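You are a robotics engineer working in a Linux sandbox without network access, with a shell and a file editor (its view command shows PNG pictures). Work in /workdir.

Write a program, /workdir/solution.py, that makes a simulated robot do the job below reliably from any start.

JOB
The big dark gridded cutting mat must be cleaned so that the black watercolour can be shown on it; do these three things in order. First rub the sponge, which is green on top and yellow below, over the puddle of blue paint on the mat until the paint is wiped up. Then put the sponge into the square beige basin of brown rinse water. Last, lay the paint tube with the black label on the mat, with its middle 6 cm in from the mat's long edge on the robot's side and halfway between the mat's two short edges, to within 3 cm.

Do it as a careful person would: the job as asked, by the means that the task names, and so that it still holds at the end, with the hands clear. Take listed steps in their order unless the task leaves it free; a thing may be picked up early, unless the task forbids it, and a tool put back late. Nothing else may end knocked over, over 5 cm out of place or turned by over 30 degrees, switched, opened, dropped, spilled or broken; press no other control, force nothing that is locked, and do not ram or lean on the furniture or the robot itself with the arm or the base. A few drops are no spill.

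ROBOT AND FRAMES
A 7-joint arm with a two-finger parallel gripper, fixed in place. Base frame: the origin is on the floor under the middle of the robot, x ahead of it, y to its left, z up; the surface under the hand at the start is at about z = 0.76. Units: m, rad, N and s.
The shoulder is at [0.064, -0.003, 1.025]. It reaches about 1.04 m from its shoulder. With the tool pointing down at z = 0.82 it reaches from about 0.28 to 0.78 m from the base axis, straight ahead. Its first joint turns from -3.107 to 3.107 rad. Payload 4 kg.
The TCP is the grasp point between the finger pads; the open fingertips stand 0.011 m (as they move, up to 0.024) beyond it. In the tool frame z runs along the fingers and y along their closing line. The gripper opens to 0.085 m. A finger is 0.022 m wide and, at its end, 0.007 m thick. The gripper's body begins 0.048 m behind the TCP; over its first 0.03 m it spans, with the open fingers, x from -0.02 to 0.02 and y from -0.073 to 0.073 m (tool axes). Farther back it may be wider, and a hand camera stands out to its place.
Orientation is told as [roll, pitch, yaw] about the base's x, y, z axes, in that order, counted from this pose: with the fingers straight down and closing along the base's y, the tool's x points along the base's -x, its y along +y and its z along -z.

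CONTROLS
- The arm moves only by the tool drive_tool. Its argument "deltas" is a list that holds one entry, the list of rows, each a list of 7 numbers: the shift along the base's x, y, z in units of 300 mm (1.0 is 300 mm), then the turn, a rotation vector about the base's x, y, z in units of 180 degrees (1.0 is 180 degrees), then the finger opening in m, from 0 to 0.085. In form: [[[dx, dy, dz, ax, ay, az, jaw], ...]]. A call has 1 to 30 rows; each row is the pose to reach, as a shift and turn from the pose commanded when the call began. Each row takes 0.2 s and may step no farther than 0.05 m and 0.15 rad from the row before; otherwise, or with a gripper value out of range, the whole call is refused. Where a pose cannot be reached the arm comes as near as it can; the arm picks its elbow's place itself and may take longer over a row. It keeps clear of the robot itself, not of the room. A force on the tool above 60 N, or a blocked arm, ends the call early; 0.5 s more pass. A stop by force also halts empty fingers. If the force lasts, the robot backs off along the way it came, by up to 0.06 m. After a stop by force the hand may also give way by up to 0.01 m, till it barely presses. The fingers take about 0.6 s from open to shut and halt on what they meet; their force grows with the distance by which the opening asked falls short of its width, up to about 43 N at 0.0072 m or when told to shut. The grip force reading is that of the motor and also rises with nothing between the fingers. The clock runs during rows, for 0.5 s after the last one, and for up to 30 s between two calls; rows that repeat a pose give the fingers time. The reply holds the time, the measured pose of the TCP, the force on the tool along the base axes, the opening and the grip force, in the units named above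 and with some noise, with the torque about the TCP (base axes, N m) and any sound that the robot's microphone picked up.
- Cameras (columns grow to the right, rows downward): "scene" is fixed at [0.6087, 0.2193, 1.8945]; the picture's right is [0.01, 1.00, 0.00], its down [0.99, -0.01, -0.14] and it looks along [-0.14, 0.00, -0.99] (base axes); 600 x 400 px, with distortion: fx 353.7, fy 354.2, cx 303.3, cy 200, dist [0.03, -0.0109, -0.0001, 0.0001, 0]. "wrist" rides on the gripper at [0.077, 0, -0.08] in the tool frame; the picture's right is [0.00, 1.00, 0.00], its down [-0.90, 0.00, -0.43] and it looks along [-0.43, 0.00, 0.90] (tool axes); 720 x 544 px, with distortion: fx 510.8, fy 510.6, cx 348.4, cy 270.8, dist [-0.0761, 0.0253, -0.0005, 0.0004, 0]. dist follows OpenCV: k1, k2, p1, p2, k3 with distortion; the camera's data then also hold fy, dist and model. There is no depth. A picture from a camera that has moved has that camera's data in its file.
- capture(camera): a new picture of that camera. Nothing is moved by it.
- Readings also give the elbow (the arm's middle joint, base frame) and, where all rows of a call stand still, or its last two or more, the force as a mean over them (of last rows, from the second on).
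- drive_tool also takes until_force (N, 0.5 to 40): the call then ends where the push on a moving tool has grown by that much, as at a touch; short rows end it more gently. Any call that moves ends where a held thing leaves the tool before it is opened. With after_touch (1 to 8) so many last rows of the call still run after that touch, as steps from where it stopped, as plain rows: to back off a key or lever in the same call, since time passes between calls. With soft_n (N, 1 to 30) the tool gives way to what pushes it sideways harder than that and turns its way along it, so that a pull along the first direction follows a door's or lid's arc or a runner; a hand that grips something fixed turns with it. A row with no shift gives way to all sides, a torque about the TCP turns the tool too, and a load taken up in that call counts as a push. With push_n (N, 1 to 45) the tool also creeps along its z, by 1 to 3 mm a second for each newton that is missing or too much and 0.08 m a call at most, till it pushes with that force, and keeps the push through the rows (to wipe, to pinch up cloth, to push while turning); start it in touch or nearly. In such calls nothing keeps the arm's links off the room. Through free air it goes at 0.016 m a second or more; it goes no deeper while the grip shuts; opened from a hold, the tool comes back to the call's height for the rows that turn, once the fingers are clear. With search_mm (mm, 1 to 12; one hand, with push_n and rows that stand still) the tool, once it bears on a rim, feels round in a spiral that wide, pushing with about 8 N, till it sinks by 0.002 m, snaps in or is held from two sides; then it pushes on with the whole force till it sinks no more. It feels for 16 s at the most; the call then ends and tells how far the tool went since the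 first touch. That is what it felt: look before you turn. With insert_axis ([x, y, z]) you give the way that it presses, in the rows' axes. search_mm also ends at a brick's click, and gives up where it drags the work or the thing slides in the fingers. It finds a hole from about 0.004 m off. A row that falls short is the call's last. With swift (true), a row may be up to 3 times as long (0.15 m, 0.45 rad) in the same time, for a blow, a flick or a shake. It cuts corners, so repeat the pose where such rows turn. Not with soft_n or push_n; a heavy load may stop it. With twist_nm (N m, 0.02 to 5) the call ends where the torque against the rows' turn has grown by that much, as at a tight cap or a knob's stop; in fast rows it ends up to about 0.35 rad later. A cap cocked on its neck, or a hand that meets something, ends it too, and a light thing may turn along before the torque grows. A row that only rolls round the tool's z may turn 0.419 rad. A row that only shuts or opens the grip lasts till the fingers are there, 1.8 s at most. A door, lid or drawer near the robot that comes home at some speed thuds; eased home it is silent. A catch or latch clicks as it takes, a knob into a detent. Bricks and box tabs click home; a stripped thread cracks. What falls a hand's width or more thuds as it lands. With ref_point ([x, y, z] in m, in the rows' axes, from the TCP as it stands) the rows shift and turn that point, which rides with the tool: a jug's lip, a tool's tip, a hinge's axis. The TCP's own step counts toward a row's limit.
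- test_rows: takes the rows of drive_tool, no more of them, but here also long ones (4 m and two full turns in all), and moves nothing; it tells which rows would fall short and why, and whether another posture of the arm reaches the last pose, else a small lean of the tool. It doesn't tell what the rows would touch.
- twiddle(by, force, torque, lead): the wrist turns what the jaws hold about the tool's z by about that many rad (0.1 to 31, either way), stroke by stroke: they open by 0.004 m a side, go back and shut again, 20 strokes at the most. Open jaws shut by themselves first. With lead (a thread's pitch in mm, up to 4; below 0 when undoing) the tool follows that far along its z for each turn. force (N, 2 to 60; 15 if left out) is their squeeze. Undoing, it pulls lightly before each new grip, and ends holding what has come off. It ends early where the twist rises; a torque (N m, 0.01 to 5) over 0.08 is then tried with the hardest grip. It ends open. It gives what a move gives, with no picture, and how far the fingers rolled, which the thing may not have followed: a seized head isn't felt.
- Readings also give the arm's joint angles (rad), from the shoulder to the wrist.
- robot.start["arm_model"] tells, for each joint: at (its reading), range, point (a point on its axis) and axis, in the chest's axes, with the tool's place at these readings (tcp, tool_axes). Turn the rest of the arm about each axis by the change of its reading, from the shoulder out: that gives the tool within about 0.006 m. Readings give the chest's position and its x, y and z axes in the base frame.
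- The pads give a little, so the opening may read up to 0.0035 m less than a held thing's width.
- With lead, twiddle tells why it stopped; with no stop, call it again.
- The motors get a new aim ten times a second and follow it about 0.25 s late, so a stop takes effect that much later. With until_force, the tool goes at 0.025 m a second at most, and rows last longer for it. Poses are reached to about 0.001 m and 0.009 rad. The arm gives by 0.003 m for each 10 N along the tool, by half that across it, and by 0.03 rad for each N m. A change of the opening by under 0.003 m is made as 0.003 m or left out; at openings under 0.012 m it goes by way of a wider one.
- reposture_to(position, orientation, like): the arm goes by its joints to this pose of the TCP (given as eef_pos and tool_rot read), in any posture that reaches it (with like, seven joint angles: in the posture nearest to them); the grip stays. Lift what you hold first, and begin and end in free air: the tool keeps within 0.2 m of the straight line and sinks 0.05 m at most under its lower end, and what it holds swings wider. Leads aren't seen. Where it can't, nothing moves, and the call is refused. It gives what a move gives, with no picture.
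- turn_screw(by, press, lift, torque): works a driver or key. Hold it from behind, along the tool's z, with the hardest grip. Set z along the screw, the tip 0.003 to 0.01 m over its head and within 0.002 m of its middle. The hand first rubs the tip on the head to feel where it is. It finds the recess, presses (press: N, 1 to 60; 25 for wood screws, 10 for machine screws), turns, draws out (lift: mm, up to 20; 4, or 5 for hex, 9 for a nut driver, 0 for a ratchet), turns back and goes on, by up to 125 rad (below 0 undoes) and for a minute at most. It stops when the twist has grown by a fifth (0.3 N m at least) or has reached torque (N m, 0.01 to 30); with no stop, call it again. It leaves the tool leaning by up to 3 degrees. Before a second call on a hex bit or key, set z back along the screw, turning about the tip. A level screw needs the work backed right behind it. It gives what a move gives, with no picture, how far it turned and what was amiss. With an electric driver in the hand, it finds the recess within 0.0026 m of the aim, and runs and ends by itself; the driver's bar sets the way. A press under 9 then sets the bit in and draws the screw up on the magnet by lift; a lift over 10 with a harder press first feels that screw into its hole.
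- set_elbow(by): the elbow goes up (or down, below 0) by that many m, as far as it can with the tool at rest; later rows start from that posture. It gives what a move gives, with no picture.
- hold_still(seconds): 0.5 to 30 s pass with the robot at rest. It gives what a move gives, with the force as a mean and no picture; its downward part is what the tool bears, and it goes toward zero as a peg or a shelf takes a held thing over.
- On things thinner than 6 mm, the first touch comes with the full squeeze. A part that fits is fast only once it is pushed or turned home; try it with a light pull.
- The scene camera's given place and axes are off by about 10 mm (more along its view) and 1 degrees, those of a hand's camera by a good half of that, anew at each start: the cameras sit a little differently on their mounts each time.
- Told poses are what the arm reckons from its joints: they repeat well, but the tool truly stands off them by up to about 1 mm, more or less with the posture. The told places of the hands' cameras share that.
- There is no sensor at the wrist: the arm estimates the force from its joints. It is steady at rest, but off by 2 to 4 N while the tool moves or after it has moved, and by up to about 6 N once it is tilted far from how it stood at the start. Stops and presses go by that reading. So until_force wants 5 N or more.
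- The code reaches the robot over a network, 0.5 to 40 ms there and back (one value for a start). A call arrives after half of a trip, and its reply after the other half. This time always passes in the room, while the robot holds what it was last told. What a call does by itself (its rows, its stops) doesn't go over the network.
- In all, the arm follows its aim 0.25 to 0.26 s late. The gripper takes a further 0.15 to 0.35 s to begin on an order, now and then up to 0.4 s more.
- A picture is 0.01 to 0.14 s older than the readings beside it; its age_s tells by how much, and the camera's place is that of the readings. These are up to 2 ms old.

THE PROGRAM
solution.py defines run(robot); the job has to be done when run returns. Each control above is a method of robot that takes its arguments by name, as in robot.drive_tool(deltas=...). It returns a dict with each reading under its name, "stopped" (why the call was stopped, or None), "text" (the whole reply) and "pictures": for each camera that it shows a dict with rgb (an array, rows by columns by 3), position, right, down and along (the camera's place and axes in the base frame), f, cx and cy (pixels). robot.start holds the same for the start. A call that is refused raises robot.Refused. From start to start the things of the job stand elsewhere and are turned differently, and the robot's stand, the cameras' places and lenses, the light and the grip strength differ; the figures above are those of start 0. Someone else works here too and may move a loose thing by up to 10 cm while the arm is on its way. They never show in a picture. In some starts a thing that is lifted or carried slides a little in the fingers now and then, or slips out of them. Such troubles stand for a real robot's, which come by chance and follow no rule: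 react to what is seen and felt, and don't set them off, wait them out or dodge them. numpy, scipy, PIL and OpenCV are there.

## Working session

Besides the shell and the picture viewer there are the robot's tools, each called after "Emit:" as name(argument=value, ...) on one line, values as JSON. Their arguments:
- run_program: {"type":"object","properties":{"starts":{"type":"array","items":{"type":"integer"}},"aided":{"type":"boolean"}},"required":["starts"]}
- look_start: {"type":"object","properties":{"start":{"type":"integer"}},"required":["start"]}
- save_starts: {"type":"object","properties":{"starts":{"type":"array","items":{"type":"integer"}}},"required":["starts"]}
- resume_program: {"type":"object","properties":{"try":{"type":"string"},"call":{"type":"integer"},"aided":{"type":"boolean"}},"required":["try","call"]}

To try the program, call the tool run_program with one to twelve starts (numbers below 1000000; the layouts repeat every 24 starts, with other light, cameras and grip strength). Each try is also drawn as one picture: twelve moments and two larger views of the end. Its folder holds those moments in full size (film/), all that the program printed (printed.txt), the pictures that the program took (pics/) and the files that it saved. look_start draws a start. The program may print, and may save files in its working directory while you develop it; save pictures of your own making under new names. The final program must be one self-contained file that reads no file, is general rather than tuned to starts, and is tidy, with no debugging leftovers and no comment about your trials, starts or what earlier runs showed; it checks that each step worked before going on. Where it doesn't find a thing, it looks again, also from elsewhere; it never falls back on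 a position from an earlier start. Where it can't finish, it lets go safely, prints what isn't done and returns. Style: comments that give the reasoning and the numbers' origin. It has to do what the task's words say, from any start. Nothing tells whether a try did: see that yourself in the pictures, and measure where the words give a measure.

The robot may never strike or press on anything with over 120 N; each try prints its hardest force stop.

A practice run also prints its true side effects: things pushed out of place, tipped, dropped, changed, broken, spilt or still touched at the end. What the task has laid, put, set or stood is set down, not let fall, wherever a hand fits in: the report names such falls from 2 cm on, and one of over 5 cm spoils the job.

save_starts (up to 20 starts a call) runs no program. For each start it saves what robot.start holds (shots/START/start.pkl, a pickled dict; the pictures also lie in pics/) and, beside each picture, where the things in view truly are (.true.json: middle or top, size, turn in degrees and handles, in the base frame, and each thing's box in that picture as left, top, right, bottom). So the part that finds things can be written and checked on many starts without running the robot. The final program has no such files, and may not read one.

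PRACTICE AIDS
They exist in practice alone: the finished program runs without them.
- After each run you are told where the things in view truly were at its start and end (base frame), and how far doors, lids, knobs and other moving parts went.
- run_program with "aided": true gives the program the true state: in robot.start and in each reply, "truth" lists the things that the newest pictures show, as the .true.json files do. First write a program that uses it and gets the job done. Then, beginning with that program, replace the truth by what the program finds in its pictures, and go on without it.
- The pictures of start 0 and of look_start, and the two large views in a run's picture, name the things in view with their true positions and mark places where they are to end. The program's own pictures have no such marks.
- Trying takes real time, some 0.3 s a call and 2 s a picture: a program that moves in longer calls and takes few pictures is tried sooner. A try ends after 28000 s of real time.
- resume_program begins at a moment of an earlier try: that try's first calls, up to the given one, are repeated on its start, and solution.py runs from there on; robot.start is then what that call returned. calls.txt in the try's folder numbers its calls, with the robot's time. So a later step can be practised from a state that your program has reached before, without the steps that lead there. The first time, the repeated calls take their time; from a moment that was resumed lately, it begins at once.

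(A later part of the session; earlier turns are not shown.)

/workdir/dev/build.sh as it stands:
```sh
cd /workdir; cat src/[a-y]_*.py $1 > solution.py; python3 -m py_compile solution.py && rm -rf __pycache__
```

```bash
cd /workdir && cat src/f_job.py; cat dev/debug.py
```

```text
# ---------------------------------------------------------------------------------- the job

# A grip: its shift from the thing's middle along the thing, the TCP's height, the lean that keeps
# the mat in reach, and the openings before and in the grip.
Grip = namedtuple("Grip", "name shift z lean wide shut")
# The pads take the sponge's upper half and squeeze it by a quarter, about 4 N. Squeezed harder, it
# folds round the fingertips and clings to them.
SPONGE_GRIP = Grip("sponge", 0.0, TABLE_Z + 0.035, np.radians(12), 0.08, 0.047)
# The tube is flat at the crimp, where fingertips would ride over it, and round (13 mm) at the shoulder.
# The tips end 1 mm over the table.
TUBE_GRIP = Grip("black tube", 0.015, TABLE_Z + 0.0255, np.radians(8), 0.04, 0.009)
HOVER = 0.06
OVER_BASIN = 0.125                  # lift of a held sponge at which the hand camera sees the rim round it
LOW_Z = TABLE_Z + 0.065             # TCP height at which a held thing clears the tubes and the sponge


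def basin_gap(points, basin):
    """How far the nearest of some points is from the basin's walls and its divider."""
    x, y = ((points[:, :2] - basin.xy) @ unit(basin.angle + turn) for turn in (0, np.pi / 2))
    outside = np.maximum(abs(x), abs(y)) - RIM_OUTER
    inside = np.minimum(RIM_INNER[0] - abs(x), RIM_INNER[1] - abs(y))
    walls = np.max([outside, inside, points[:, 2] - RIM_Z], 0)
    divider = np.max([outside, abs(x - DIVIDER_X) - 0.01, points[:, 2] - DIVIDER_Z], 0)
    return min(walls.min(), divider.min())


class Job:
    def __init__(self, robot):
        self.robot = robot
        self.arm = Arm(robot)
        camera = View(robot.start["pictures"]["wrist"])
        self.camera_at = (camera.place - self.arm.p) @ self.arm.axes
        self.camera_along = camera.axes[:, 2] @ self.arm.axes
        self.mount, self.cast = np.zeros(6), np.ones(3)
        self.mat = self.basin = None
        self.puddle = self.paint = None     # points of the puddle as it was, and of what is left of it
        self.press = -0.001                 # the gripped sponge bulges by 4 mm, so this presses it with about 5 N
        self.last_seen = {}                 # by the thing's name
        self.first_views = []               # the table before anything was touched
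        self.handled = set()                # names of the things that have been gripped
        self.held = None                    # the Grip in use
        self.taken_at = None                # the tool's pose when it closed
        self.foot = None                    # the point that lay under the held thing's middle, in tool axes
        self.load = None                    # corners of the held sponge, in tool axes

    # ------------------------------------------------------------------------------ looking

    def look(self):
        p, axes = self.arm.measured()
        solids = [box_points(*box) for box in finger_boxes(self.arm.reading["grip_width"])]
        solids += [] if self.load is None else [self.load]
        picture = self.robot.capture(camera="wrist")["pictures"]["wrist"]
        return View(picture, self.mount, self.cast, [p + corners @ axes.T for corners in solids])

    def sight(self):
        """The hand camera's ray, in tool axes, through the middle of the picture or of the strip above a held sponge."""
        return self.camera_along if self.load is None else np.array([-0.1, 0.0, 1.0])

    def viewpoint(self, xy, distance, turn=0.0, lean=np.radians(20)):
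        return within_reach(lambda axes: at(xy, TABLE_Z) - axes @ (self.camera_at + self.sight() * distance),
                            tool_axes(easy_yaw(xy) + turn, lean))

    def look_at(self, xy, distance, turn=0.0, lean=np.radians(20)):
        self.go(*self.viewpoint(xy, distance, turn, lean))
        return self.look()

    def look_down(self, thing, distance):
        turn = yaw_along(thing.angle, thing.xy) - easy_yaw(thing.xy)
        return self.look_at(thing.xy, distance, turn, np.arcsin(-self.sight()[0]))

    def views_round(self, guess):
        """Views of a place from several sides, then of all the table's part that is in reach."""
        if guess is not None:
            for distance, turn in ((0.36, 0.0), (0.42, 1.0), (0.42, -1.0)):
                yield self.look_at(guess, distance, turn)
        for along, inward in ((0.1, -0.1), (-0.15, -0.1), (-0.4, -0.1), (-0.2, 0.1), (0.1, 0.1), (0.35, 0.05),
                              (0.35, -0.12)):
            yield self.look_at(self.mat.point(along, inward), 0.44)

    def seek(self, name, find):
        for view in self.views_round(self.last_seen[name].xy if name in self.last_seen else None):
            found = find(view, view.centre(), 0.2)
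            if found:
                self.last_seen[name] = found
                return found
        return None

    def pinpoint(self, name, find, distance):
        """Measures a thing from straight above, where its height cannot shift it in the picture."""
        found = self.last_seen.get(name)
        for _ in range(5):
            aim = found or self.seek(name, find)
            if not aim:
                raise Trouble(f"the {name} is nowhere to be seen")
            view = self.look_down(aim, distance)
            found = find(view, aim.xy, 0.05) or find(view, aim.xy, 0.13)
            if found:
                self.last_seen[name] = found
                if np.linalg.norm(found.xy - aim.xy) < 0.02:
                    return found, view
        raise Trouble(f"the {name} cannot be measured")

    def survey(self):
        """Calibrates the hand camera, measures the mat, and finds the puddle and the basin."""
        rough = self.spot_mat()
        self.arm.reposture(*self.viewpoint(rough.point(0, -0.06), 0.48))
        # Different heights and turns over the same print show up all six errors of the mount.
        views = [self.look_at(rough.point(along, inward), distance, turn, np.radians(lean))
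                 for along, inward, distance, turn, lean in ((0.0, -0.06, 0.48, 0.0, 20), (-0.22, -0.08, 0.46, 0.0, 20),
                                                             (0.05, -0.09, 0.36, -1.2, 12), (0.05, -0.09, 0.26, 0.0, 25),
                                                             (0.15, -0.07, 0.40, 1.2, 12))]
        self.mount, agreeing = calibrate(views)
        if agreeing < 100:
            raise Trouble("the hand camera's pictures do not agree")
        self.measure_mat(rough, views)
        self.cast, self.first_views = colour_cast(views[0], self.mat), views
        for view in views:
            view.rgb /= self.cast
        for name, find in (("sponge", find_sponge), ("basin", find_basin), ("black tube", find_tube)):
            found = next(filter(None, (find(view, view.centre(), 0.22) for view in views)), None)
            if found:
                self.last_seen[name] = found
        for view in chain(views, self.views_round(None)):
            self.puddle = self.paint = find_puddle(view, self.mat)
            if self.puddle is not None:
                break
        else:
            raise Trouble("no puddle is to be seen on the mat")
        self.measure_basin()

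    def spot_mat(self):
        picture = self.robot.start["pictures"]["scene"]
        for swing in (0.9, -1.8, None):
            rough = rough_mat(View(picture))
            if rough:
                return rough
            if swing:       # the arm may be in the scene camera's way
                p = at(0.4 * unit(azimuth(self.arm.p) + swing), 1.1)
                self.arm.reposture(p, tool_axes(easy_yaw(p), 0.0))
                picture = self.robot.capture(camera="scene")["pictures"]["scene"]
        raise Trouble("the mat is nowhere to be seen")

    def measure_mat(self, rough, views):
        points = np.vstack([edge_points(view, rough.middle, rough.angle, 0.08, 0.4) for view in views])
        direction, points = fit_line(points, 0.003) if len(points) else (None, points)
        if len(points) < 60:
            raise Trouble("the mat's long edge cannot be made out")
        edge = Mat.from_edge(direction, points)
        centre = edge.local(rough.middle)[0]
        ends = {1: [], -1: []}
        for farther in (0.0, 0.1, -0.1):
            for side in ends:
                # 0.1 m in from the corner, the short edge is free of the tape that holds the mat.
                spot = edge.point(centre + side * (MAT_LENGTH / 2 + farther), 0.1)
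                along = edge.local(edge_points(self.look_at(spot, 0.42), spot, edge.angle - side * np.pi / 2, 0.12, 0.07))[0]
                if len(along) and (abs(along - np.median(along)) < 0.004).sum() > 12:
                    ends[side].append(np.median(along))
            for left, right in product(*ends.values()):
                if abs(left - right - MAT_LENGTH) < 0.02:
                    self.mat = Mat(edge.point((left + right) / 2, 0), edge.angle, (left - right) / 2)
                    return
        raise Trouble("the mat's short edges cannot be made out")

    def measure_basin(self):
        for distance in (0.36, 0.42, 0.32):
            basin, view = self.pinpoint("basin", find_basin, distance)
            angle = find_divider(view, basin)       # glare on the water may hide it from one place
            if angle is None and self.basin and np.linalg.norm(basin.xy - self.basin.xy) < 0.01:
                angle = self.basin.angle + wrap(basin.angle - self.basin.angle, np.pi / 2)
            if angle is not None:
                self.basin = basin._replace(angle=angle)
                return view
        raise Trouble("the basin's divider cannot be made out")

    # ------------------------------------------------------------------------------ moving and gripping

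    def gap(self, p, axes, opening):
        points = hand_points(opening)
        return basin_gap(p + (points if self.load is None else np.vstack([points, self.load])) @ axes.T, self.basin)

    def go(self, p, axes):
        """Carries things low, so that one that slips has not far to fall, unless the basin is in the way."""
        height = TRAVEL_Z
        if self.held:
            poses = steps_through([(self.arm.p, self.arm.axes)] + self.arm.way_to(p, axes, LOW_Z), 0.01)
            gaps = [self.gap(*pose, self.arm.opening) for pose in poses]
            if min(gaps) > min(0.8 * gaps[0], 0.8 * gaps[-1], 0.02):
                height = LOW_Z
        for height in (height, TRAVEL_Z + 0.04):        # what stops the hand is not run into again
            arrived = self.arm.follow(self.arm.way_to(p, axes, height))
            self.check_hold()
            if arrived:
                return

    def check_hold(self):
        """Empty fingers at rest read 0.3 N at most; the sponge gives 3 N or more, the tube over 10 N."""
        if self.held and self.arm.reading["finger_force"] < 1.2:
            name = self.held.name
            self.last_seen[name] = self.last_seen[name]._replace(xy=self.arm.p[:2])
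            self.held = self.load = None
            raise Retry(f"the {name} does not stay in the fingers")

    def grasp_pose(self, grip, found):
        """Fingers on either side of the thing; turned or rolled away from the basin if that is in the way."""
        xy = found.xy + grip.shift * unit(found.angle)
        yaw = yaw_along(found.angle, xy)
        poses = []
        for roll, turn in product(np.radians([0, 6, -6]), (0, np.pi)):
            if abs(wrap(yaw + turn - easy_yaw(found.xy))) < 2.4:
                # The pads bear 0.015 m beyond the TCP.
                poses.append(within_reach(lambda axes: at(xy - 0.015 * axes[:2, 2], grip.z),
                                          tool_axes(yaw + turn, grip.lean, roll)))
        return max(poses, key=lambda pose: min(self.gap(*pose, grip.wide), 0.004))

    def open_hand(self):
        self.arm.rise(TRAVEL_Z)
        if self.arm.opening < OPEN:
            self.arm.grip(OPEN)

    def pick(self, grip, find):
        self.open_hand()
        found, _ = self.pinpoint(grip.name, find, 0.27)
        p, axes = self.grasp_pose(grip, found)
        # In fingers that are rolled by more than about 10 degrees, the sponge sits askew.
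        if grip is SPONGE_GRIP and (self.gap(p, axes, grip.wide) < 0.002 or abs(angles_of(axes)[0]) > np.radians(10)):
            self.draw_away(found, FULL_TURN)
            raise Retry("the sponge lies where it cannot be gripped")
        self.go(p + HOVER * UP, axes)
        again = find(self.look(), found.xy, 0.015)
        if not again or np.linalg.norm(again.xy - found.xy) > 0.008 or abs(wrap(again.angle - found.angle, np.pi)) > 0.2:
            raise Retry(f"the {grip.name} does not stay where it was seen")
        if not self.arm.move(p, step=0.005, opening=grip.wide, until_force=8):
            self.open_hand()
            self.measure_basin()        # it may have been moved into the hand's way
            raise Retry(f"the fingers do not get down beside the {grip.name}")
        self.arm.grip(grip.shut)
        self.handled.add(grip.name)
        self.held, self.taken_at, self.foot = grip, (p, axes), (at(found.xy, TABLE_Z) - p) @ axes
        self.arm.move(p + 0.04 * UP, step=0.01)
        self.check_hold()

    def held_pose(self, xy, rise, yaw=None):
        """The pose that has the held thing level, with its middle at xy, `rise` higher than it lay."""
        roll, lean, _ = angles_of(self.taken_at[1])
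        return within_reach(lambda axes: at(xy, TABLE_Z + rise) - axes @ self.foot,
                            tool_axes(easy_yaw(xy) if yaw is None else yaw, lean, roll))

    def set_down(self, p, axes):
        self.go(p + 0.035 * UP, axes)
        self.arm.move(p, step=0.005, until_force=8)
        grip, self.held, self.load = self.held, None, None
        self.last_seen[grip.name] = Found((p + axes @ self.foot)[:2], angles_of(axes)[2], 0.0)
        self.arm.grip(grip.wide)
        self.arm.rise(p[2] + HOVER, step=0.015)

    # ------------------------------------------------------------------------------ the sponge

    def fetch_sponge(self):
        if self.held is None:
            if "sponge" in self.handled:
                self.right_sponge()
            self.pick(SPONGE_GRIP, find_sponge)
            self.check_seat(self.look())

    def right_sponge(self):
        """A sponge that has fallen may have caught on top of the basin, lean on something or stand on edge."""
        self.open_hand()
        patch, view = self.pinpoint("sponge", find_fallen_sponge, 0.3)
        if np.linalg.norm(patch.xy - self.basin.xy) < RIM_OUTER + 0.01:
            way = unit(heading(self.compartment() - patch.xy))
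            # The fingers come down beyond the sponge's half diagonal, and stay above the rim.
            self.nudge(patch.xy - 0.075 * way, self.compartment() - 0.02 * way, RIM_Z + 0.005)
            raise Retry("the sponge has caught on top of the basin")
        if not find_sponge(view, patch.xy, 0.03):
            standing = patch.score < SPONGE[1:].mean()      # if so, it falls over when drawn sideways
< truncated lines 276-281 >
... - self.basin.xy)) + unit(heading(self.puddle.mean(0) - sponge.xy))
        way = max((unit(sponge.angle + turn) for turn in turns), key=wanted.dot)
        # Pressed in by 5 mm, which takes about 5 N, it follows the fingertips.
        self.nudge(sponge.xy + 0.006 * way, sponge.xy + 0.05 * way, TABLE_Z + SPONGE[2] - 0.005)

    def nudge(self, start, end, z):
        """Lowers the tips of the shut fingers to z, or onto what is higher, and draws them along lightly."""
        upright = tool_axes(yaw_along(heading(end - start), start), 0.0)
        (p, axes), (q, last_axes) = (within_reach(lambda axes: at(xy, z) - tip_depth(0.0) * axes[:, 2], upright)
                                     for xy in (start, end))
        self.arm.grip(0.0)
        self.go(at(p, TRAVEL_Z + 0.01), axes)
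        if not self.arm.move(p, step=0.005, until_force=7):
            self.arm.move(self.arm.p - 0.003 * UP, until_force=7)       # the hand gives way after a stop
        self.arm.move(q + (self.arm.p[2] - p[2]) * UP, last_axes, step=0.005, until_force=8)

    def in_hand(self, view):
        """The view laid on the top of a sponge in the fingers, with x ahead of the TCP."""
        (p0, axes0), (p, axes) = self.taken_at, self.arm.measured()
        # The camera rides with the hand, so the picture is read as if taken where the sponge was gripped.
        view = copy(view)
        view.place, view.axes = p0 + axes0 @ axes.T @ (view.place - p), axes0 @ axes.T @ view.axes
        return Top(view, p0[:2], 0.09, 0.001, p0[2] - 0.007, angles_of(axes0)[2] + np.pi)

    def check_seat(self, view):
        """Follows a sponge that has slid a little in the fingers; one that hangs low or askew is taken anew."""
        p0, axes0 = self.taken_at
        ahead = angles_of(axes0)[2] + np.pi
        top = self.in_hand(view)
        masks = (morph(top.sample(colour(view.rgb)) > 0.5, cv2.MORPH_OPEN, 5) for colour in (is_green, is_yellow))
        for face in chain.from_iterable(blobs(mask)[:1] for mask in masks):
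            front = top.x[face].max()
            end = top.y[face & (top.x > front - 0.015)]
            # Well seated, its free end is 0.0525 m ahead of the TCP and looks 0.060 m wide; it looks
            # 1 mm narrower for each 1.6 mm that it sinks.
            if abs(front - 0.0525) < 0.015 and abs(end.mean()) < 0.007 and abs(np.ptp(end) - 0.060) < 0.007:
                foot = at((front - 0.0495) * unit(ahead), TABLE_Z - p0[2])
                corners = box_points((-0.05, 0.05), (-0.032, 0.032), (0, SPONGE[2]), 4) @ turn_by(ahead * UP).T
                self.foot, self.load = foot @ axes0, (foot + corners) @ axes0
                return
        self.set_down(p0, axes0)
        raise Retry("the sponge does not sit well in the fingers")

    def rub(self):
        """Two zigzags over the paint, along the sponge's length."""
        along, across = (unit(azimuth(self.paint.mean(0)) + turn) for turn in (0, np.pi / 2))
        spans = np.array([[(self.paint @ way).min(), (self.paint @ way).max()] for way in (along, across)])
        middle = spans[0].mean() * along + spans[1].mean() * across
        stroke, side = np.maximum(np.ptp(spans, axis=1) / 2 - (0.01, 0.004), (0.022, 0.012))
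        lanes = np.linspace(-side, side, 2 * int(side / 0.008) + 1)
        spots = [middle + lane * across + stroke * (-1) ** k * along for k, lane in enumerate(np.r_[lanes, lanes[::-1]])]
        yaw = easy_yaw(middle)
        self.go(*self.held_pose(middle, 0.03, yaw))
        self.check_seat(self.look())
        self.arm.move(*self.held_pose(middle, -self.press, yaw), step=0.008, pressing=True)
        self.check_hold()
        self.arm.follow([self.held_pose(spot, -self.press, yaw) for spot in spots + [middle]], step=0.015, pressing=True)
        self.arm.rise(LOW_Z, step=0.012)
        self.check_hold()

    def paint_left(self):
        """The paint that is left on and round the puddle's place; the sponge hides much of each view."""
        middle = self.puddle.mean(0)
        along = unit(azimuth(middle))
        place = np.vstack([self.puddle - 0.03 * along, self.puddle, self.puddle + 0.03 * along])
        seen, left = [], []
        for shift in (-0.045, 0.0, 0.045, 0.075, -0.075):
            view = self.look_at(middle + shift * along, 0.2, lean=SPONGE_GRIP.lean)
            self.check_seat(view)
            top, paint = find_paint(view, self.mat, middle, 0.09)
            seen.append(top.seen)
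            left.append(top.xy[paint])
            if cKDTree(top.xy[np.any(seen, 0)]).query(place)[0].max() < 0.001:
                return np.vstack(left)
        raise Retry("the wiped place cannot be seen")

    def wipe(self):
        self.fetch_sponge()
        self.rub()
        left = self.paint_left()
        if len(left) > 4:       # square millimetres, of about 2000
            if len(left) > 0.6 * len(self.paint):
                self.press = min(self.press + 0.002, 0.005)
            self.paint = left
            raise Retry("paint is left on the mat")

    def compartment(self):
        """The place in the large compartment that has the sponge 8 mm clear of the divider and 10 mm of the wall."""
        return self.basin.xy - 0.0235 * unit(self.basin.angle)

    def release_pose(self):
        """The sponge about 1 cm over the water of the large compartment, with room for the fingers to open.

        The hand does not fit in, and even a light knock on the wall or the divider makes the basin slop
        over. Rolled by 10 degrees, one finger opens just over the rim and the other over the divider.
        """
        along = self.basin.angle + np.pi / 2
        xy = self.compartment()
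        roll = turn_by(at(np.radians(10) * unit(along), 0))
        for rise in np.arange(0.058, 0.08, 0.001):
            p, axes = self.held_pose(xy, rise, yaw_along(along, xy))
            p, axes = p + 0.025 * (roll @ UP - UP), roll @ axes     # about the sponge's middle
            openings = np.linspace(SPONGE_GRIP.shut, OPEN, 6)
            if min(basin_gap(p + hand_points(opening) @ axes.T, self.basin) for opening in openings) > 0.003:
                break
        return p, axes

    def hover_over_basin(self):
        """Looks past the sponge at three sides of the rim, to be sure that the basin is where it was measured."""
        yaw = yaw_along(self.basin.angle + np.pi / 2, self.basin.xy)
        self.go(*self.held_pose(self.basin.xy + 0.015 * unit(yaw), OVER_BASIN, yaw))
        view = self.look()
        self.check_seat(view)
        seen = find_basin(view, self.basin.xy, 0.03, np.array([self.basin.angle]))
        if not seen or np.linalg.norm(seen.xy - self.basin.xy) > 0.012 or abs(seen.angle - self.basin.angle) > 0.09:
            # The sponge hides too much for a new measurement, so it waits on the wiped place.
            self.go(*self.held_pose(self.puddle.mean(0), OVER_BASIN))
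            self.set_down(*self.held_pose(self.puddle.mean(0), MAT_Z - TABLE_Z))
            raise Retry("the basin does not stay where it was seen")
        self.basin = seen

    def sponge_clings(self):
        """At the fingers the sponge looks 0.06 m wide, afloat only 0.046 m."""
        view = self.look()
        top = self.in_hand(view)
        sponge = top.sample(is_green(view.rgb) | is_soaked(view.rgb))
        return sponge[(abs(top.x - 0.02) < 0.01) & (abs(top.y) < 0.036)].mean() * 0.072 > 0.053

    def release(self):
        p, axes = self.release_pose()
        self.go(at(p, TRAVEL_Z), axes)
        if not self.arm.move(p, step=0.008, until_force=8):
            self.check_hold()
            self.arm.rise(TRAVEL_Z, step=0.012)
            raise Retry("the sponge does not get down into the basin")
        self.held = self.load = None
        self.last_seen["sponge"] = Found(p[:2], angles_of(axes)[2], 0.0)
        self.arm.grip(OPEN)
        self.arm.rise(p[2] + 0.012, step=0.004)
        if self.sponge_clings():
            # It hangs on a fingertip: the rim strips it off.
            self.arm.move(self.arm.p - at(0.02 * unit(self.basin.angle), 0), step=0.003, until_force=8)
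        self.arm.rise(TRAVEL_Z, step=0.012)

    def sponge_is_in(self):
        """It shows in the water, or has gone under: it left the hand over the basin, and lies nowhere else."""
        self.open_hand()
        view = self.measure_basin()
        if sponge_in_basin(view, self.basin):
            return True
        over = np.linalg.norm(self.last_seen["sponge"].xy - self.basin.xy) < RIM_OUTER
        return over and not self.seek("sponge", find_fallen_sponge)

    def rinse(self):
        if self.held is None and self.sponge_is_in():
            return
        self.fetch_sponge()
        self.hover_over_basin()
        self.release()
        if not self.sponge_is_in():
            raise Retry("the sponge is not in the basin")

    # ------------------------------------------------------------------------------ the tube

    def find_black_tube(self, view, near, radius):
        """Once handled, it may have rolled onto its white back; what was white from the first is the other tube."""
        found = find_tube(view, near, radius)
        while not found and "black tube" in self.handled:
            found = find_white_tube(view, near, radius)
            if not found or not any(find_white_tube(first, found.xy, 0.015) for first in self.first_views):
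                break
            view.solids.append(at(found.xy, TUBE_Z) + box_points((-0.01, 0.01), (-0.01, 0.01), (0, 0)))
            found = None
        return found

    def lay_tube(self):
        goal = self.mat.point(0, GOAL_INSET)
        self.pick(TUBE_GRIP, self.find_black_tube)
        self.set_down(*self.held_pose(goal, MAT_Z - TABLE_Z))
        self.open_hand()
        tube, _ = self.pinpoint("black tube", self.find_black_tube, 0.27)
        if np.linalg.norm(tube.xy - goal) > 0.015:      # half of what the job allows
            raise Retry("the tube does not lie at its place")

    def let_go(self):
        """Whatever is still held goes back to where it was taken, and the hand goes clear."""
        if self.held:
            with suppress(Retry):
                self.set_down(*self.taken_at)
        self.arm.rise(TRAVEL_Z + 0.05)


def persist(step, tries=10):
    for _ in range(tries - 1):
        with suppress(Retry):
            return step()
    return step()


def run(robot):
    job = Job(robot)
    steps = [(job.survey, None), (job.wipe, "wiping up the paint"), (job.rinse, "putting the sponge into the basin"),
             (job.lay_tube, "laying the black tube on the mat")]
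    try:
        while steps:
            persist(steps[0][0])
            steps.pop(0)
        print("Done: paint wiped up, sponge in the basin, black tube on the mat.")
    except (Trouble, robot.Refused) as trouble:
        print(f"Stopped, as {trouble}. Not done: " + ", ".join(what for _, what in steps if what) + ".")
    job.let_go()


# ---- debugging wrappers (development only)
import time as _time, functools as _ft
_state = {'truth': {}, 'n': 0, 'depth': 0}
_lf = open('log.txt', 'w')
def _log(x): _lf.write(x + '\n'); _lf.flush()
def _fmt(x):
    if isinstance(x, Found): return 'F(%.4f %.4f %.0f s%.2f)' % (*x.xy, np.degrees(x.angle), x.score)
    if isinstance(x, Mat): return 'Mat(%.4f %.4f %.2f h%.3f)' % (*x.middle, np.degrees(x.angle), x.half)
    if isinstance(x, Grip): return x.name
    if isinstance(x, View): return 'V'
    if isinstance(x, np.ndarray):
        if x.shape == (3, 3): return 'rly' + str(np.round(np.degrees(angles_of(x))).astype(int).tolist())
        return str(np.round(x, 4).tolist()) if x.size < 7 else 'arr%s' % (x.shape,)
    if isinstance(x, (tuple, list)): return '(' + ', '.join(_fmt(y) for y in x) + ')'
    if isinstance(x, (float, np.floating)): return '%.4f' % x
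    if callable(x): return ''
    return str(x)
def _wrap(f, name, skip):
    @_ft.wraps(f)
    def g(*a, **k):
        t = _time.process_time(); big = name in _BIG
        if big: _log('  ' * _state['depth'] + '> %s %s' % (name, ' '.join(_fmt(x) for x in a[skip:]))); _state['depth'] += 1
        try: r = f(*a, **k)
        except Trouble as e:
            if not hasattr(e, 'told'): e.told = 1; _log('  ' * _state['depth'] + 'RETRY ' + str(e)); print('retry:', name, e)
            raise
        finally: _state['depth'] -= big
        if not big or r is not None: _log('  ' * _state['depth'] + '%s %s -> %s  [%.1fs]' % (name, '' if big else ' '.join(_fmt(x) for x in a[skip:] if not isinstance(x, (View, Mat))), _fmt(r), _time.process_time() - t))
        return r
    return g
_BIG = ('survey', 'wipe', 'rinse', 'lay_tube', 'pick', 'seek', 'rub', 'set_down', 'let_go', 'release', 'measure_basin', 'nudge', 'right_sponge')
for _n in ('find_sponge', 'find_basin', 'find_tube', 'find_divider', 'sponge_in_basin', 'find_puddle', 'calibrate', 'rough_mat', 'find_white_tube', 'find_fallen_sponge'):
    if _n in globals(): globals()[_n] = _wrap(globals()[_n], _n, 0 if _n != 'calibrate' else 1)
for _n in _BIG + ('grasp_pose', 'paint_left', 'release_pose', 'sponge_is_in', 'sponge_clings'):
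    if hasattr(Job, _n): setattr(Job, _n, _wrap(getattr(Job, _n), _n, 1))
_cs = Job.check_seat
def _seat(self, view):
    _cs(self, view); _log('  ' * _state['depth'] + 'seat foot %s' % np.round(self.foot * 1000).astype(int).tolist())
Job.check_seat = _seat
class _Spy:
    def __init__(s, r): s.r = r; s.start = r.start; s.Refused = r.Refused; s.note(r.start, 'start')
    def note(s, rep, name, extra=''):
        moved = ''
        for t in rep.get('truth', []):
            if t['name'] in ('sponge', 'brush basin', 'black paint tube', 'white paint tube'):
                c = np.array(t['centre']); o = _state['truth'].get(t['name'])
                if o is None or np.linalg.norm(c - o) > 0.0015:
                    _state['truth'][t['name']] = c
                    rel = ''
                    if 'eef_pos' in rep and np.linalg.norm(c - rep['eef_pos']) < 0.06:
                        rr, ll, yy = rep['tool_rot']; rel = ' rel%s' % np.round((c - rep['eef_pos']) @ tool_axes(yy, ll, rr) * 1000).astype(int).tolist()
                    moved += ' {%s %s %s%s}' % (t['name'][:6], t['centre'], (t.get('yaw'), t.get('tilt')) if 'yaw' in t else t.get('top_z'), rel)
        if name == 'capture': _log('  ' * _state['depth'] + '#%d pic%s' % (_state['n'], moved))
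        else: _log('  ' * _state['depth'] + '#%d %s%s t%.0f %s F%s w%.4f/%.1f%s%s%s' % (_state['n'], name[:5], extra, rep['clock'], rep['eef_pos'], rep['ft_force'], rep['grip_width'], rep['finger_force'], ' STOP ' + str(rep['stopped']) if rep.get('stopped') else '', ''.join(' SOUND ' + l for l in rep.get('text', '').split('\n') if 'sound' in l.lower()), moved))
    def __getattr__(s, name):
        def f(**k):
            _state['n'] += 1
            rep = getattr(s.r, name)(**k); s.note(rep, name, '(%d)' % len(k['deltas'][0]) if 'deltas' in k else ''); return rep
        return f
_run = run
def run(robot):
    _run(_Spy(robot))
```

```bash
cd /workdir && sed -n 272,286p src/f_job.py && sh dev/build.sh dev/debug.py && grep -c "" solution.py && grep -n "lay_tube" solution.py
```

```text
            self.nudge(patch.xy - 0.075 * way, self.compartment() - 0.02 * way, RIM_Z + 0.005)
            raise Retry("the sponge has caught on top of the basin")
        if not find_sponge(view, patch.xy, 0.03):
            standing = patch.score < SPONGE[1:].mean()      # if so, it falls over when drawn sideways
            self.draw_away(patch, (np.pi / 2, -np.pi / 2) if standing else FULL_TURN)
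            raise Retry("the sponge does not lie flat")

    def draw_away(self, sponge, turns):
        """Draws the sponge by its top away from the basin and toward the puddle's place, where there is room."""
        wanted = unit(heading(sponge.xy - self.basin.xy)) + unit(heading(self.puddle.mean(0) - sponge.xy))
        way = max((unit(sponge.angle + turn) for turn in turns), key=wanted.dot)
        # Pressed in by 5 mm, which takes about 5 N, it follows the fingertips.
        self.nudge(sponge.xy + 0.006 * way, sponge.xy + 0.05 * way, TABLE_Z + SPONGE[2] - 0.005)

    def nudge(self, start, end, z):
1178
1079:    def lay_tube(self):
1106:             (job.lay_tube, "laying the black tube on the mat")]
1147:_BIG = ('survey', 'wipe', 'rinse', 'lay_tube', 'pick', 'seek', 'rub', 'set_down', 'let_go', 'release', 'measure_basin', 'nudge', 'right_sponge')
```

Emit:
run_program(starts=[144,145,146,147,148,149,150,151,152,153,154,155])

```text
start 144: the program ran to its end; ended at 119 s after 63 calls; force stops 0; side effects: none; picture: runs/037_start144/film.png
truly, at the start (base frame, m): sponge middle [0.403, 0.352, 0.776]; brush basin middle [0.493, 0.179, 0.8], turned 140.0 degrees; black paint tube middle [0.316, 0.429, 0.764], turned -45.0 degrees; cutting mat top [0.601, 0.531, 0.762], turned -45.0 degrees; white paint tube middle [0.249, 0.507, 0.764], turned -25.0 degrees; tube cap middle [0.264, 0.54, 0.768], turned -25.0 degrees
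truly, at the end (base frame, m): sponge middle [0.509, 0.164, 0.79]; brush basin middle [0.493, 0.179, 0.8], turned 140.0 degrees; black paint tube middle [0.506, 0.433, 0.766], turned -48.0 degrees; cutting mat top [0.601, 0.531, 0.762], turned -45.0 degrees; tube cap middle [0.532, 0.458, 0.77], turned -48.0 degrees; tube cap middle [0.264, 0.54, 0.768], turned -25.0 degrees; white paint tube middle [0.249, 0.507, 0.764], turned -25.0 degrees; dotted tape patch middle [0.726, 0.679, 0.762], turned -45.0 degrees; dotted tape strip middle [0.802, 0.586, 0.762], turned -45.0 degrees; watercolour set lid middle [0.82, 0.219, 0.779], turned to -0.0 degrees (shut 0.0, open 184.0)
truly, parts that move: watercolour set lid turns from 0 (shut) to 184 (open) degrees: -0 at the start, -0 to -0 on the way, -0 at the end
Done: paint wiped up, sponge in the basin, black tube on the mat.

start 145: the program ran to its end; ended at 115 s after 63 calls; force stops 0; side effects: none; picture: runs/037_start145/film.png
truly, at the start (base frame, m): sponge middle [0.561, 0.299, 0.776]; brush basin middle [0.704, 0.145, 0.8], turned 137.0 degrees; black paint tube middle [0.387, 0.5, 0.764], turned -45.0 degrees; cutting mat top [0.672, 0.601, 0.762], turned -45.0 degrees
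truly, at the end (base frame, m): sponge middle [0.719, 0.131, 0.79]; brush basin middle [0.704, 0.145, 0.8], turned 137.0 degrees; black paint tube middle [0.576, 0.505, 0.766], turned -46.0 degrees; cutting mat top [0.672, 0.601, 0.762], turned -45.0 degrees; tube cap middle [0.602, 0.529, 0.77], turned -46.0 degrees; white paint tube middle [0.319, 0.578, 0.764], turned -25.0 degrees; dotted tape patch middle [0.797, 0.75, 0.762], turned -45.0 degrees; dotted tape strip middle [0.873, 0.657, 0.762], turned -45.0 degrees; watercolour set lid middle [0.891, 0.29, 0.779], turned to -0.0 degrees (shut 0.0, open 184.0)
truly, parts that move: watercolour set lid turns from 0 (shut) to 184 (open) degrees: -0 at the start, -0 to -0 on the way, -0 at the end
Done: paint wiped up, sponge in the basin, black tube on the mat.

start 146: the program ran to its end; ended at 132 s after 69 calls; force stops 0; side effects: none; picture: runs/037_start146/film.png
truly, at the start (base frame, m): sponge middle [0.42, 0.275, 0.776]; brush basin middle [0.757, 0.08, 0.8], turned 61.0 degrees; black paint tube middle [0.387, 0.5, 0.764], turned -45.0 degrees; cutting mat top [0.672, 0.601, 0.762], turned -45.0 degrees; tube cap middle [0.412, 0.526, 0.768], turned -45.0 degrees; white paint tube middle [0.319, 0.578, 0.764], turned -25.0 degrees; tube cap middle [0.335, 0.611, 0.768], turned -25.0 degrees
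truly, at the end (base frame, m): sponge middle [0.747, 0.061, 0.79]; brush basin middle [0.757, 0.08, 0.8], turned 61.0 degrees; black paint tube middle [0.576, 0.506, 0.766], turned -47.0 degrees; cutting mat top [0.672, 0.601, 0.762], turned -45.0 degrees; tube cap middle [0.602, 0.53, 0.77], turned -47.0 degrees; white paint tube middle [0.319, 0.578, 0.764], turned -25.0 degrees; dotted tape patch middle [0.797, 0.75, 0.762], turned -45.0 degrees; dotted tape strip middle [0.873, 0.657, 0.762], turned -45.0 degrees; watercolour set lid middle [0.891, 0.29, 0.779], turned to -0.0 degrees (shut 0.0, open 184.0)
truly, parts that move: watercolour set lid turns from 0 (shut) to 184 (open) degrees: -0 at the start, -0 to -0 on the way, -0 at the end
Done: paint wiped up, sponge in the basin, black tube on the mat.

start 147: the program ran to its end; ended at 120 s after 63 calls; force stops 0; side effects: none; picture: runs/037_start147/film.png
truly, at the start (base frame, m): sponge middle [0.544, 0.296, 0.776]; brush basin middle [0.675, 0.145, 0.8], turned -20.0 degrees; black paint tube middle [0.387, 0.5, 0.764], turned -45.0 degrees; cutting mat top [0.672, 0.601, 0.762], turned -45.0 degrees
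truly, at the end (base frame, m): sponge middle [0.654, 0.15, 0.79]; brush basin middle [0.675, 0.145, 0.8], turned -20.0 degrees; black paint tube middle [0.575, 0.504, 0.766], turned -47.0 degrees; cutting mat top [0.672, 0.601, 0.762], turned -45.0 degrees; tube cap middle [0.601, 0.529, 0.77], turned -47.0 degrees; white paint tube middle [0.319, 0.578, 0.764], turned -25.0 degrees; dotted tape patch middle [0.797, 0.75, 0.762], turned -45.0 degrees; dotted tape strip middle [0.873, 0.657, 0.762], turned -45.0 degrees; watercolour set lid middle [0.891, 0.29, 0.779], turned to -0.0 degrees (shut 0.0, open 184.0)
truly, parts that move: watercolour set lid turns from 0 (shut) to 184 (open) degrees: -0 at the start, -0 to -0 on the way, -0 at the end
Done: paint wiped up, sponge in the basin, black tube on the mat.

start 148: the program ran to its end; ended at 121 s after 63 calls; force stops 0; side effects: none; picture: runs/037_start148/film.png
truly, at the start (base frame, m): sponge middle [0.325, 0.323, 0.776]; brush basin middle [0.493, 0.128, 0.8], turned 12.0 degrees; black paint tube middle [0.316, 0.429, 0.764], turned -45.0 degrees; cutting mat top [0.601, 0.531, 0.762], turned -45.0 degrees; tube cap middle [0.341, 0.455, 0.768], turned -45.0 degrees
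truly, at the end (base frame, m): sponge middle [0.472, 0.123, 0.79]; brush basin middle [0.493, 0.128, 0.8], turned 12.0 degrees; black paint tube middle [0.505, 0.435, 0.766], turned -47.0 degrees; cutting mat top [0.601, 0.531, 0.762], turned -45.0 degrees; tube cap middle [0.531, 0.46, 0.77], turned -47.0 degrees; tube cap middle [0.264, 0.54, 0.768], turned -25.0 degrees; white paint tube middle [0.249, 0.507, 0.764], turned -25.0 degrees; watercolour set lid middle [0.82, 0.219, 0.779], turned to -0.0 degrees (shut 0.0, open 184.0); pocket watercolour set middle [0.82, 0.22, 0.768], turned -41.0 degrees
truly, parts that move: watercolour set lid turns from 0 (shut) to 184 (open) degrees: -0 at the start, -0 to -0 on the way, -0 at the end
Done: paint wiped up, sponge in the basin, black tube on the mat.

start 149: the program ran to its end; ended at 117 s after 63 calls; force stops 0; side effects: none; picture: runs/037_start149/film.png
truly, at the start (base frame, m): sponge middle [0.465, 0.289, 0.776]; brush basin middle [0.591, 0.075, 0.8], turned 70.0 degrees; black paint tube middle [0.351, 0.394, 0.764], turned -45.0 degrees; cutting mat top [0.636, 0.495, 0.762], turned -45.0 degrees; tube cap middle [0.377, 0.419, 0.768], turned -45.0 degrees; white paint tube middle [0.284, 0.472, 0.764], turned -25.0 degrees
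truly, at the end (base frame, m): sponge middle [0.583, 0.055, 0.79]; brush basin middle [0.591, 0.075, 0.8], turned 70.0 degrees; black paint tube middle [0.542, 0.398, 0.766], turned -52.0 degrees; cutting mat top [0.636, 0.495, 0.762], turned -45.0 degrees; tube cap middle [0.57, 0.42, 0.77], turned -52.0 degrees; tube cap middle [0.3, 0.504, 0.768], turned -25.0 degrees; white paint tube middle [0.284, 0.472, 0.764], turned -25.0 degrees; dotted tape patch middle [0.762, 0.643, 0.762], turned -45.0 degrees; dotted tape strip middle [0.838, 0.55, 0.762], turned -45.0 degrees; watercolour set lid middle [0.855, 0.183, 0.779], turned to -0.0 degrees (shut 0.0, open 184.0); pocket watercolour set middle [0.856, 0.184, 0.768], turned -41.0 degrees
truly, parts that move: watercolour set lid turns from 0 (shut) to 184 (open) degrees: -0 at the start, -0 to -0 on the way, -0 at the end
Done: paint wiped up, sponge in the basin, black tube on the mat.

start 150: the program ran to its end; ended at 115 s after 63 calls; force stops 0; side effects: none; picture: runs/037_start150/film.png
truly, at the start (base frame, m): sponge middle [0.368, 0.22, 0.776]; brush basin middle [0.576, 0.211, 0.8], turned 44.0 degrees; black paint tube middle [0.387, 0.429, 0.764], turned -45.0 degrees; cutting mat top [0.672, 0.531, 0.762], turned -45.0 degrees; tube cap middle [0.412, 0.455, 0.768], turned -45.0 degrees
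truly, at the end (base frame, m): sponge middle [0.559, 0.197, 0.79]; brush basin middle [0.576, 0.211, 0.8], turned 44.0 degrees; black paint tube middle [0.575, 0.435, 0.766], turned -51.0 degrees; cutting mat top [0.672, 0.531, 0.762], turned -45.0 degrees; tube cap middle [0.603, 0.457, 0.77], turned -51.0 degrees; tube cap middle [0.335, 0.54, 0.768], turned -25.0 degrees; white paint tube middle [0.32, 0.507, 0.764], turned -25.0 degrees; dotted tape patch middle [0.797, 0.679, 0.762], turned -45.0 degrees; dotted tape strip middle [0.873, 0.586, 0.762], turned -45.0 degrees; watercolour set lid middle [0.891, 0.219, 0.779], turned to -0.0 degrees (shut 0.0, open 184.0)
truly, parts that move: watercolour set lid turns from 0 (shut) to 184 (open) degrees: -0 at the start, -0 to -0 on the way, -0 at the end
Done: paint wiped up, sponge in the basin, black tube on the mat.

start 151: the program ran to its end; ended at 125 s after 63 calls; force stops 0; side effects: none; picture: runs/037_start151/film.png
truly, at the start (base frame, m): sponge middle [0.25, 0.303, 0.776]; brush basin middle [0.61, 0.083, 0.8], turned -93.0 degrees; black paint tube middle [0.316, 0.429, 0.764], turned -45.0 degrees; cutting mat top [0.601, 0.53, 0.762], turned -45.0 degrees; tube cap middle [0.342, 0.455, 0.768], turned -45.0 degrees; white paint tube middle [0.249, 0.507, 0.764], turned -25.0 degrees; tube cap middle [0.264, 0.54, 0.768], turned -25.0 degrees
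truly, at the end (base frame, m): sponge middle [0.608, 0.105, 0.791]; brush basin middle [0.61, 0.083, 0.8], turned -93.0 degrees; black paint tube middle [0.505, 0.436, 0.766], turned -47.0 degrees; cutting mat top [0.601, 0.53, 0.762], turned -45.0 degrees; tube cap middle [0.531, 0.461, 0.77], turned -47.0 degrees; white paint tube middle [0.249, 0.507, 0.764], turned -25.0 degrees; dotted tape patch middle [0.727, 0.679, 0.762], turned -45.0 degrees; dotted tape strip middle [0.803, 0.586, 0.762], turned -45.0 degrees; watercolour set lid middle [0.82, 0.219, 0.779], turned to -0.0 degrees (shut 0.0, open 184.0); pocket watercolour set middle [0.82, 0.219, 0.768], turned -41.0 degrees
truly, parts that move: watercolour set lid turns from 0 (shut) to 184 (open) degrees: -0 at the start, -0 to -0 on the way, -0 at the end
Done: paint wiped up, sponge in the basin, black tube on the mat.

start 152: the program ran to its end; ended at 122 s after 63 calls; force stops 0; side effects: none; picture: runs/037_start152/film.png
truly, at the start (base frame, m): sponge middle [0.435, 0.36, 0.776]; brush basin middle [0.506, 0.06, 0.8], turned -151.0 degrees; black paint tube middle [0.316, 0.429, 0.764], turned -45.0 degrees; cutting mat top [0.601, 0.531, 0.762], turned -45.0 degrees
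truly, at the end (base frame, m): sponge middle [0.526, 0.074, 0.79]; brush basin middle [0.506, 0.06, 0.8], turned -151.0 degrees; black paint tube middle [0.504, 0.437, 0.766], turned -47.0 degrees; cutting mat top [0.601, 0.531, 0.762], turned -45.0 degrees; tube cap middle [0.53, 0.461, 0.77], turned -47.0 degrees; white paint tube middle [0.249, 0.507, 0.764], turned -25.0 degrees; dotted tape patch middle [0.726, 0.679, 0.762], turned -45.0 degrees; dotted tape strip middle [0.802, 0.586, 0.762], turned -45.0 degrees; watercolour set lid middle [0.82, 0.219, 0.779], turned to -0.0 degrees (shut 0.0, open 184.0)
truly, parts that move: watercolour set lid turns from 0 (shut) to 184 (open) degrees: -0 at the start, -0 to -0 on the way, -0 at the end
Done: paint wiped up, sponge in the basin, black tube on the mat.

start 153: the program ran to its end; ended at 122 s after 63 calls; force stops 0; side effects: none; picture: runs/037_start153/film.png
truly, at the start (base frame, m): sponge middle [0.538, 0.313, 0.776]; brush basin middle [0.681, 0.169, 0.8], turned -132.0 degrees; black paint tube middle [0.351, 0.535, 0.764], turned -45.0 degrees; cutting mat top [0.636, 0.636, 0.762], turned -45.0 degrees; tube cap middle [0.377, 0.561, 0.768], turned -45.0 degrees; white paint tube middle [0.284, 0.613, 0.764], turned -25.0 degrees; tube cap middle [0.3, 0.646, 0.768], turned -25.0 degrees
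truly, at the end (base frame, m): sponge middle [0.694, 0.186, 0.79]; brush basin middle [0.681, 0.169, 0.8], turned -132.0 degrees; black paint tube middle [0.542, 0.54, 0.766], turned -43.0 degrees; cutting mat top [0.636, 0.636, 0.762], turned -45.0 degrees; tube cap middle [0.567, 0.567, 0.77], turned -43.0 degrees; white paint tube middle [0.284, 0.613, 0.764], turned -25.0 degrees; dotted tape strip middle [0.838, 0.692, 0.762], turned -45.0 degrees; dotted tape patch middle [0.762, 0.785, 0.762], turned -45.0 degrees; watercolour set lid middle [0.855, 0.325, 0.779], turned to -0.0 degrees (shut 0.0, open 184.0)
truly, parts that move: watercolour set lid turns from 0 (shut) to 184 (open) degrees: -0 at the start, -0 to -0 on the way, -0 at the end
Done: paint wiped up, sponge in the basin, black tube on the mat.

start 154: the program ran to its end; ended at 124 s after 63 calls; force stops 0; side effects: none; picture: runs/037_start154/film.png
truly, at the start (base frame, m): sponge middle [0.245, 0.283, 0.776]; brush basin middle [0.651, -0.015, 0.8], turned 123.0 degrees; black paint tube middle [0.316, 0.429, 0.764], turned -45.0 degrees; cutting mat top [0.601, 0.531, 0.762], turned -45.0 degrees; white paint tube middle [0.249, 0.507, 0.764], turned -25.0 degrees
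truly, at the end (base frame, m): sponge middle [0.662, -0.034, 0.79]; brush basin middle [0.651, -0.015, 0.8], turned 123.0 degrees; black paint tube middle [0.505, 0.433, 0.766], turned -46.0 degrees; cutting mat top [0.601, 0.531, 0.762], turned -45.0 degrees; tube cap middle [0.531, 0.458, 0.77], turned -46.0 degrees; white paint tube middle [0.249, 0.507, 0.764], turned -25.0 degrees; dotted tape patch middle [0.726, 0.679, 0.762], turned -45.0 degrees; dotted tape strip middle [0.802, 0.586, 0.762], turned -45.0 degrees; watercolour set lid middle [0.82, 0.219, 0.779], turned to -0.0 degrees (shut 0.0, open 184.0)
truly, parts that move: watercolour set lid turns from 0 (shut) to 184 (open) degrees: -0 at the start, -0 to -0 on the way, -0 at the end
Done: paint wiped up, sponge in the basin, black tube on the mat.

start 155: the program ran to its end; ended at 134 s after 74 calls; force stops 0; side effects: none; picture: runs/037_start155/film.png
truly, at the start (base frame, m): sponge middle [0.216, 0.317, 0.776]; brush basin middle [0.531, 0.144, 0.8], turned 176.0 degrees; black paint tube middle [0.281, 0.465, 0.764], turned -45.0 degrees; cutting mat top [0.566, 0.566, 0.762], turned -45.0 degrees
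truly, at the end (base frame, m): sponge middle [0.555, 0.141, 0.79]; brush basin middle [0.531, 0.144, 0.8], turned 176.0 degrees; black paint tube middle [0.466, 0.465, 0.766], turned -42.0 degrees; cutting mat top [0.566, 0.566, 0.762], turned -45.0 degrees; tube cap middle [0.49, 0.492, 0.77], turned -42.0 degrees; tube cap middle [0.229, 0.575, 0.768], turned -25.0 degrees; white paint tube middle [0.214, 0.543, 0.764], turned -25.0 degrees; dotted tape patch middle [0.691, 0.714, 0.762], turned -45.0 degrees; dotted tape strip middle [0.767, 0.621, 0.762], turned -45.0 degrees; watercolour set lid middle [0.785, 0.254, 0.779], turned to -0.0 degrees (shut 0.0, open 184.0); pocket watercolour set middle [0.785, 0.255, 0.768], turned -41.0 degrees
truly, parts that move: watercolour set lid turns from 0 (shut) to 184 (open) degrees: -0 at the start, -0 to -0 on the way, -0 at the end
retry: wipe paint is left on the mat
Done: paint wiped up, sponge in the basin, black tube on the mat.
```

```bash
cd /workdir && grep -v "^ *#" runs/037_start146/log.txt | cut -c1-170 | head -70; echo; grep -n "paint_left\|RETRY" runs/037_start155/log.txt; ls runs/037_start155/film runs/037_start155/pics | head -80
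```

```text
> survey 
  rough_mat  -> Mat(0.5344 0.4927 44.13 h0.488)  [2.1s]
  calibrate  -> ([-0.002, -0.0035, -0.0014, 0.0091, 0.0012, 0.0051], 790)  [3.2s]
  find_sponge [0.4928, 0.4571] 0.2200 -> F(0.4203 0.2759 78 s0.92)  [0.6s]
  find_basin [0.4928, 0.4571] 0.2200 -> None  [1.2s]
  find_basin [0.6341, 0.2857] 0.2200 -> None  [1.1s]
  find_basin [0.4424, 0.467] 0.2200 -> None  [1.1s]
  find_basin [0.4378, 0.4718] 0.2200 -> None  [1.0s]
  find_basin [0.3747, 0.5555] 0.2200 -> None  [0.8s]
  find_tube [0.4928, 0.4571] 0.2200 -> F(0.3886 0.5001 50 s1.74)  [5.2s]
  find_puddle  -> arr(2244, 2)  [0.1s]
  > measure_basin 
    > seek basin 
      find_basin [0.3967, 0.4722] 0.2000 -> None  [1.2s]
      find_basin [0.5758, 0.2925] 0.2000 -> None  [1.0s]
      find_basin [0.7522, 0.1135] 0.2000 -> F(0.7570 0.0805 61 s0.97)  [1.4s]
    seek  -> F(0.7570 0.0805 61 s0.97)  [3.7s]
    find_basin [0.757, 0.0805] 0.0500 -> F(0.7577 0.0805 61 s0.96)  [1.1s]
    find_divider F(0.7577 0.0805 61 s0.96) -> 1.0734  [0.0s]
  measure_basin  -> V  [4.8s]
> wipe 
  > pick sponge 
    find_sponge [0.4203, 0.2759] 0.0500 -> F(0.4196 0.2747 78 s0.90)  [0.4s]
    grasp_pose sponge F(0.4196 0.2747 78 s0.90) -> ([0.4189, 0.2717, 0.795], rly[0, 12, -102])  [0.0s]
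    find_sponge [0.4196, 0.2747] 0.0150 -> F(0.4196 0.2754 78 s0.90)  [0.4s]
  seat foot [-4, 0, 35]
  > rub 
    seat foot [-4, 0, 35]
  seat foot [-4, 0, 35]
  seat foot [-4, 0, 35]
  seat foot [-5, 0, 35]
  paint_left  -> []  [0.2s]
> rinse 
  seat foot [-4, 0, 35]
  find_basin [0.7577, 0.0805] 0.0300 [1.0734] -> F(0.7577 0.0805 61 s0.97)  [0.9s]
  > release 
    release_pose  -> ([0.7454, 0.0654, 0.8526], rly[10, 12, 154])  [0.0s]
    sponge_clings  -> False  [0.0s]
  > measure_basin 
    find_basin [0.7577, 0.0805] 0.0500 -> F(0.7577 0.0805 61 s0.88)  [1.1s]
    find_divider F(0.7577 0.0805 61 s0.88) -> 1.0734  [0.0s]
  measure_basin  -> V  [1.2s]
  sponge_in_basin F(0.7577 0.0805 61 s0.88) -> True  [0.0s]
  sponge_is_in  -> True  [1.2s]
> lay_tube 
  > pick black tube 
    find_tube [0.3886, 0.5001] 0.0500 -> F(0.3879 0.5011 46 s2.05)  [1.0s]
    grasp_pose black tube F(0.3879 0.5011 46 s2.05) -> ([0.3968, 0.5104, 0.7855], rly[0, 8, -133])  [0.0s]
    find_tube [0.3879, 0.5011] 0.0150 -> F(0.3863 0.5001 45 s2.11)  [1.0s]
  > set_down [0.5864, 0.5154, 0.7875] rly[0, 8, -136]
  find_tube [0.5771, 0.5064] 0.0500 -> F(0.5771 0.5064 45 s1.81)  [1.3s]
> let_go 

62:  paint_left  -> arr(7, 2)  [0.2s]
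63:  RETRY paint is left on the mat
81:  paint_left  -> []  [0.3s]
runs/037_start155/film:
00_0s.png
01_16s.png
02_28s.png
03_34s.png
04_51s.png
05_68s.png
06_80s.png
07_90s.png
08_102s.png
09_108s.png
10_121s.png
11_134s.png

runs/037_start155/pics:
000_scene.json
000_scene.png
000_wrist.json
000_wrist.png
004_wrist.json
004_wrist.png
006_wrist.json
006_wrist.png
009_wrist.json
009_wrist.png
011_wrist.json
011_wrist.png
014_wrist.json
014_wrist.png
017_wrist.json
017_wrist.png
020_wrist.json
020_wrist.png
023_wrist.json
023_wrist.png
025_wrist.json
025_wrist.png
028_wrist.json
028_wrist.png
033_wrist.json
033_wrist.png
035_wrist.json
035_wrist.png
043_wrist.json
043_wrist.png
045_wrist.json
045_wrist.png
047_wrist.json
047_wrist.png
049_wrist.json
049_wrist.png
056_wrist.json
056_wrist.png
059_wrist.json
059_wrist.png
061_wrist.json
061_wrist.png
063_wrist.json
063_wrist.png
070_wrist.json
070_wrist.png
074_wrist.json
074_wrist.png
076_wrist.json
076_wrist.png
079_wrist.json
079_wrist.png
092_wrist.json
092_wrist.png
```

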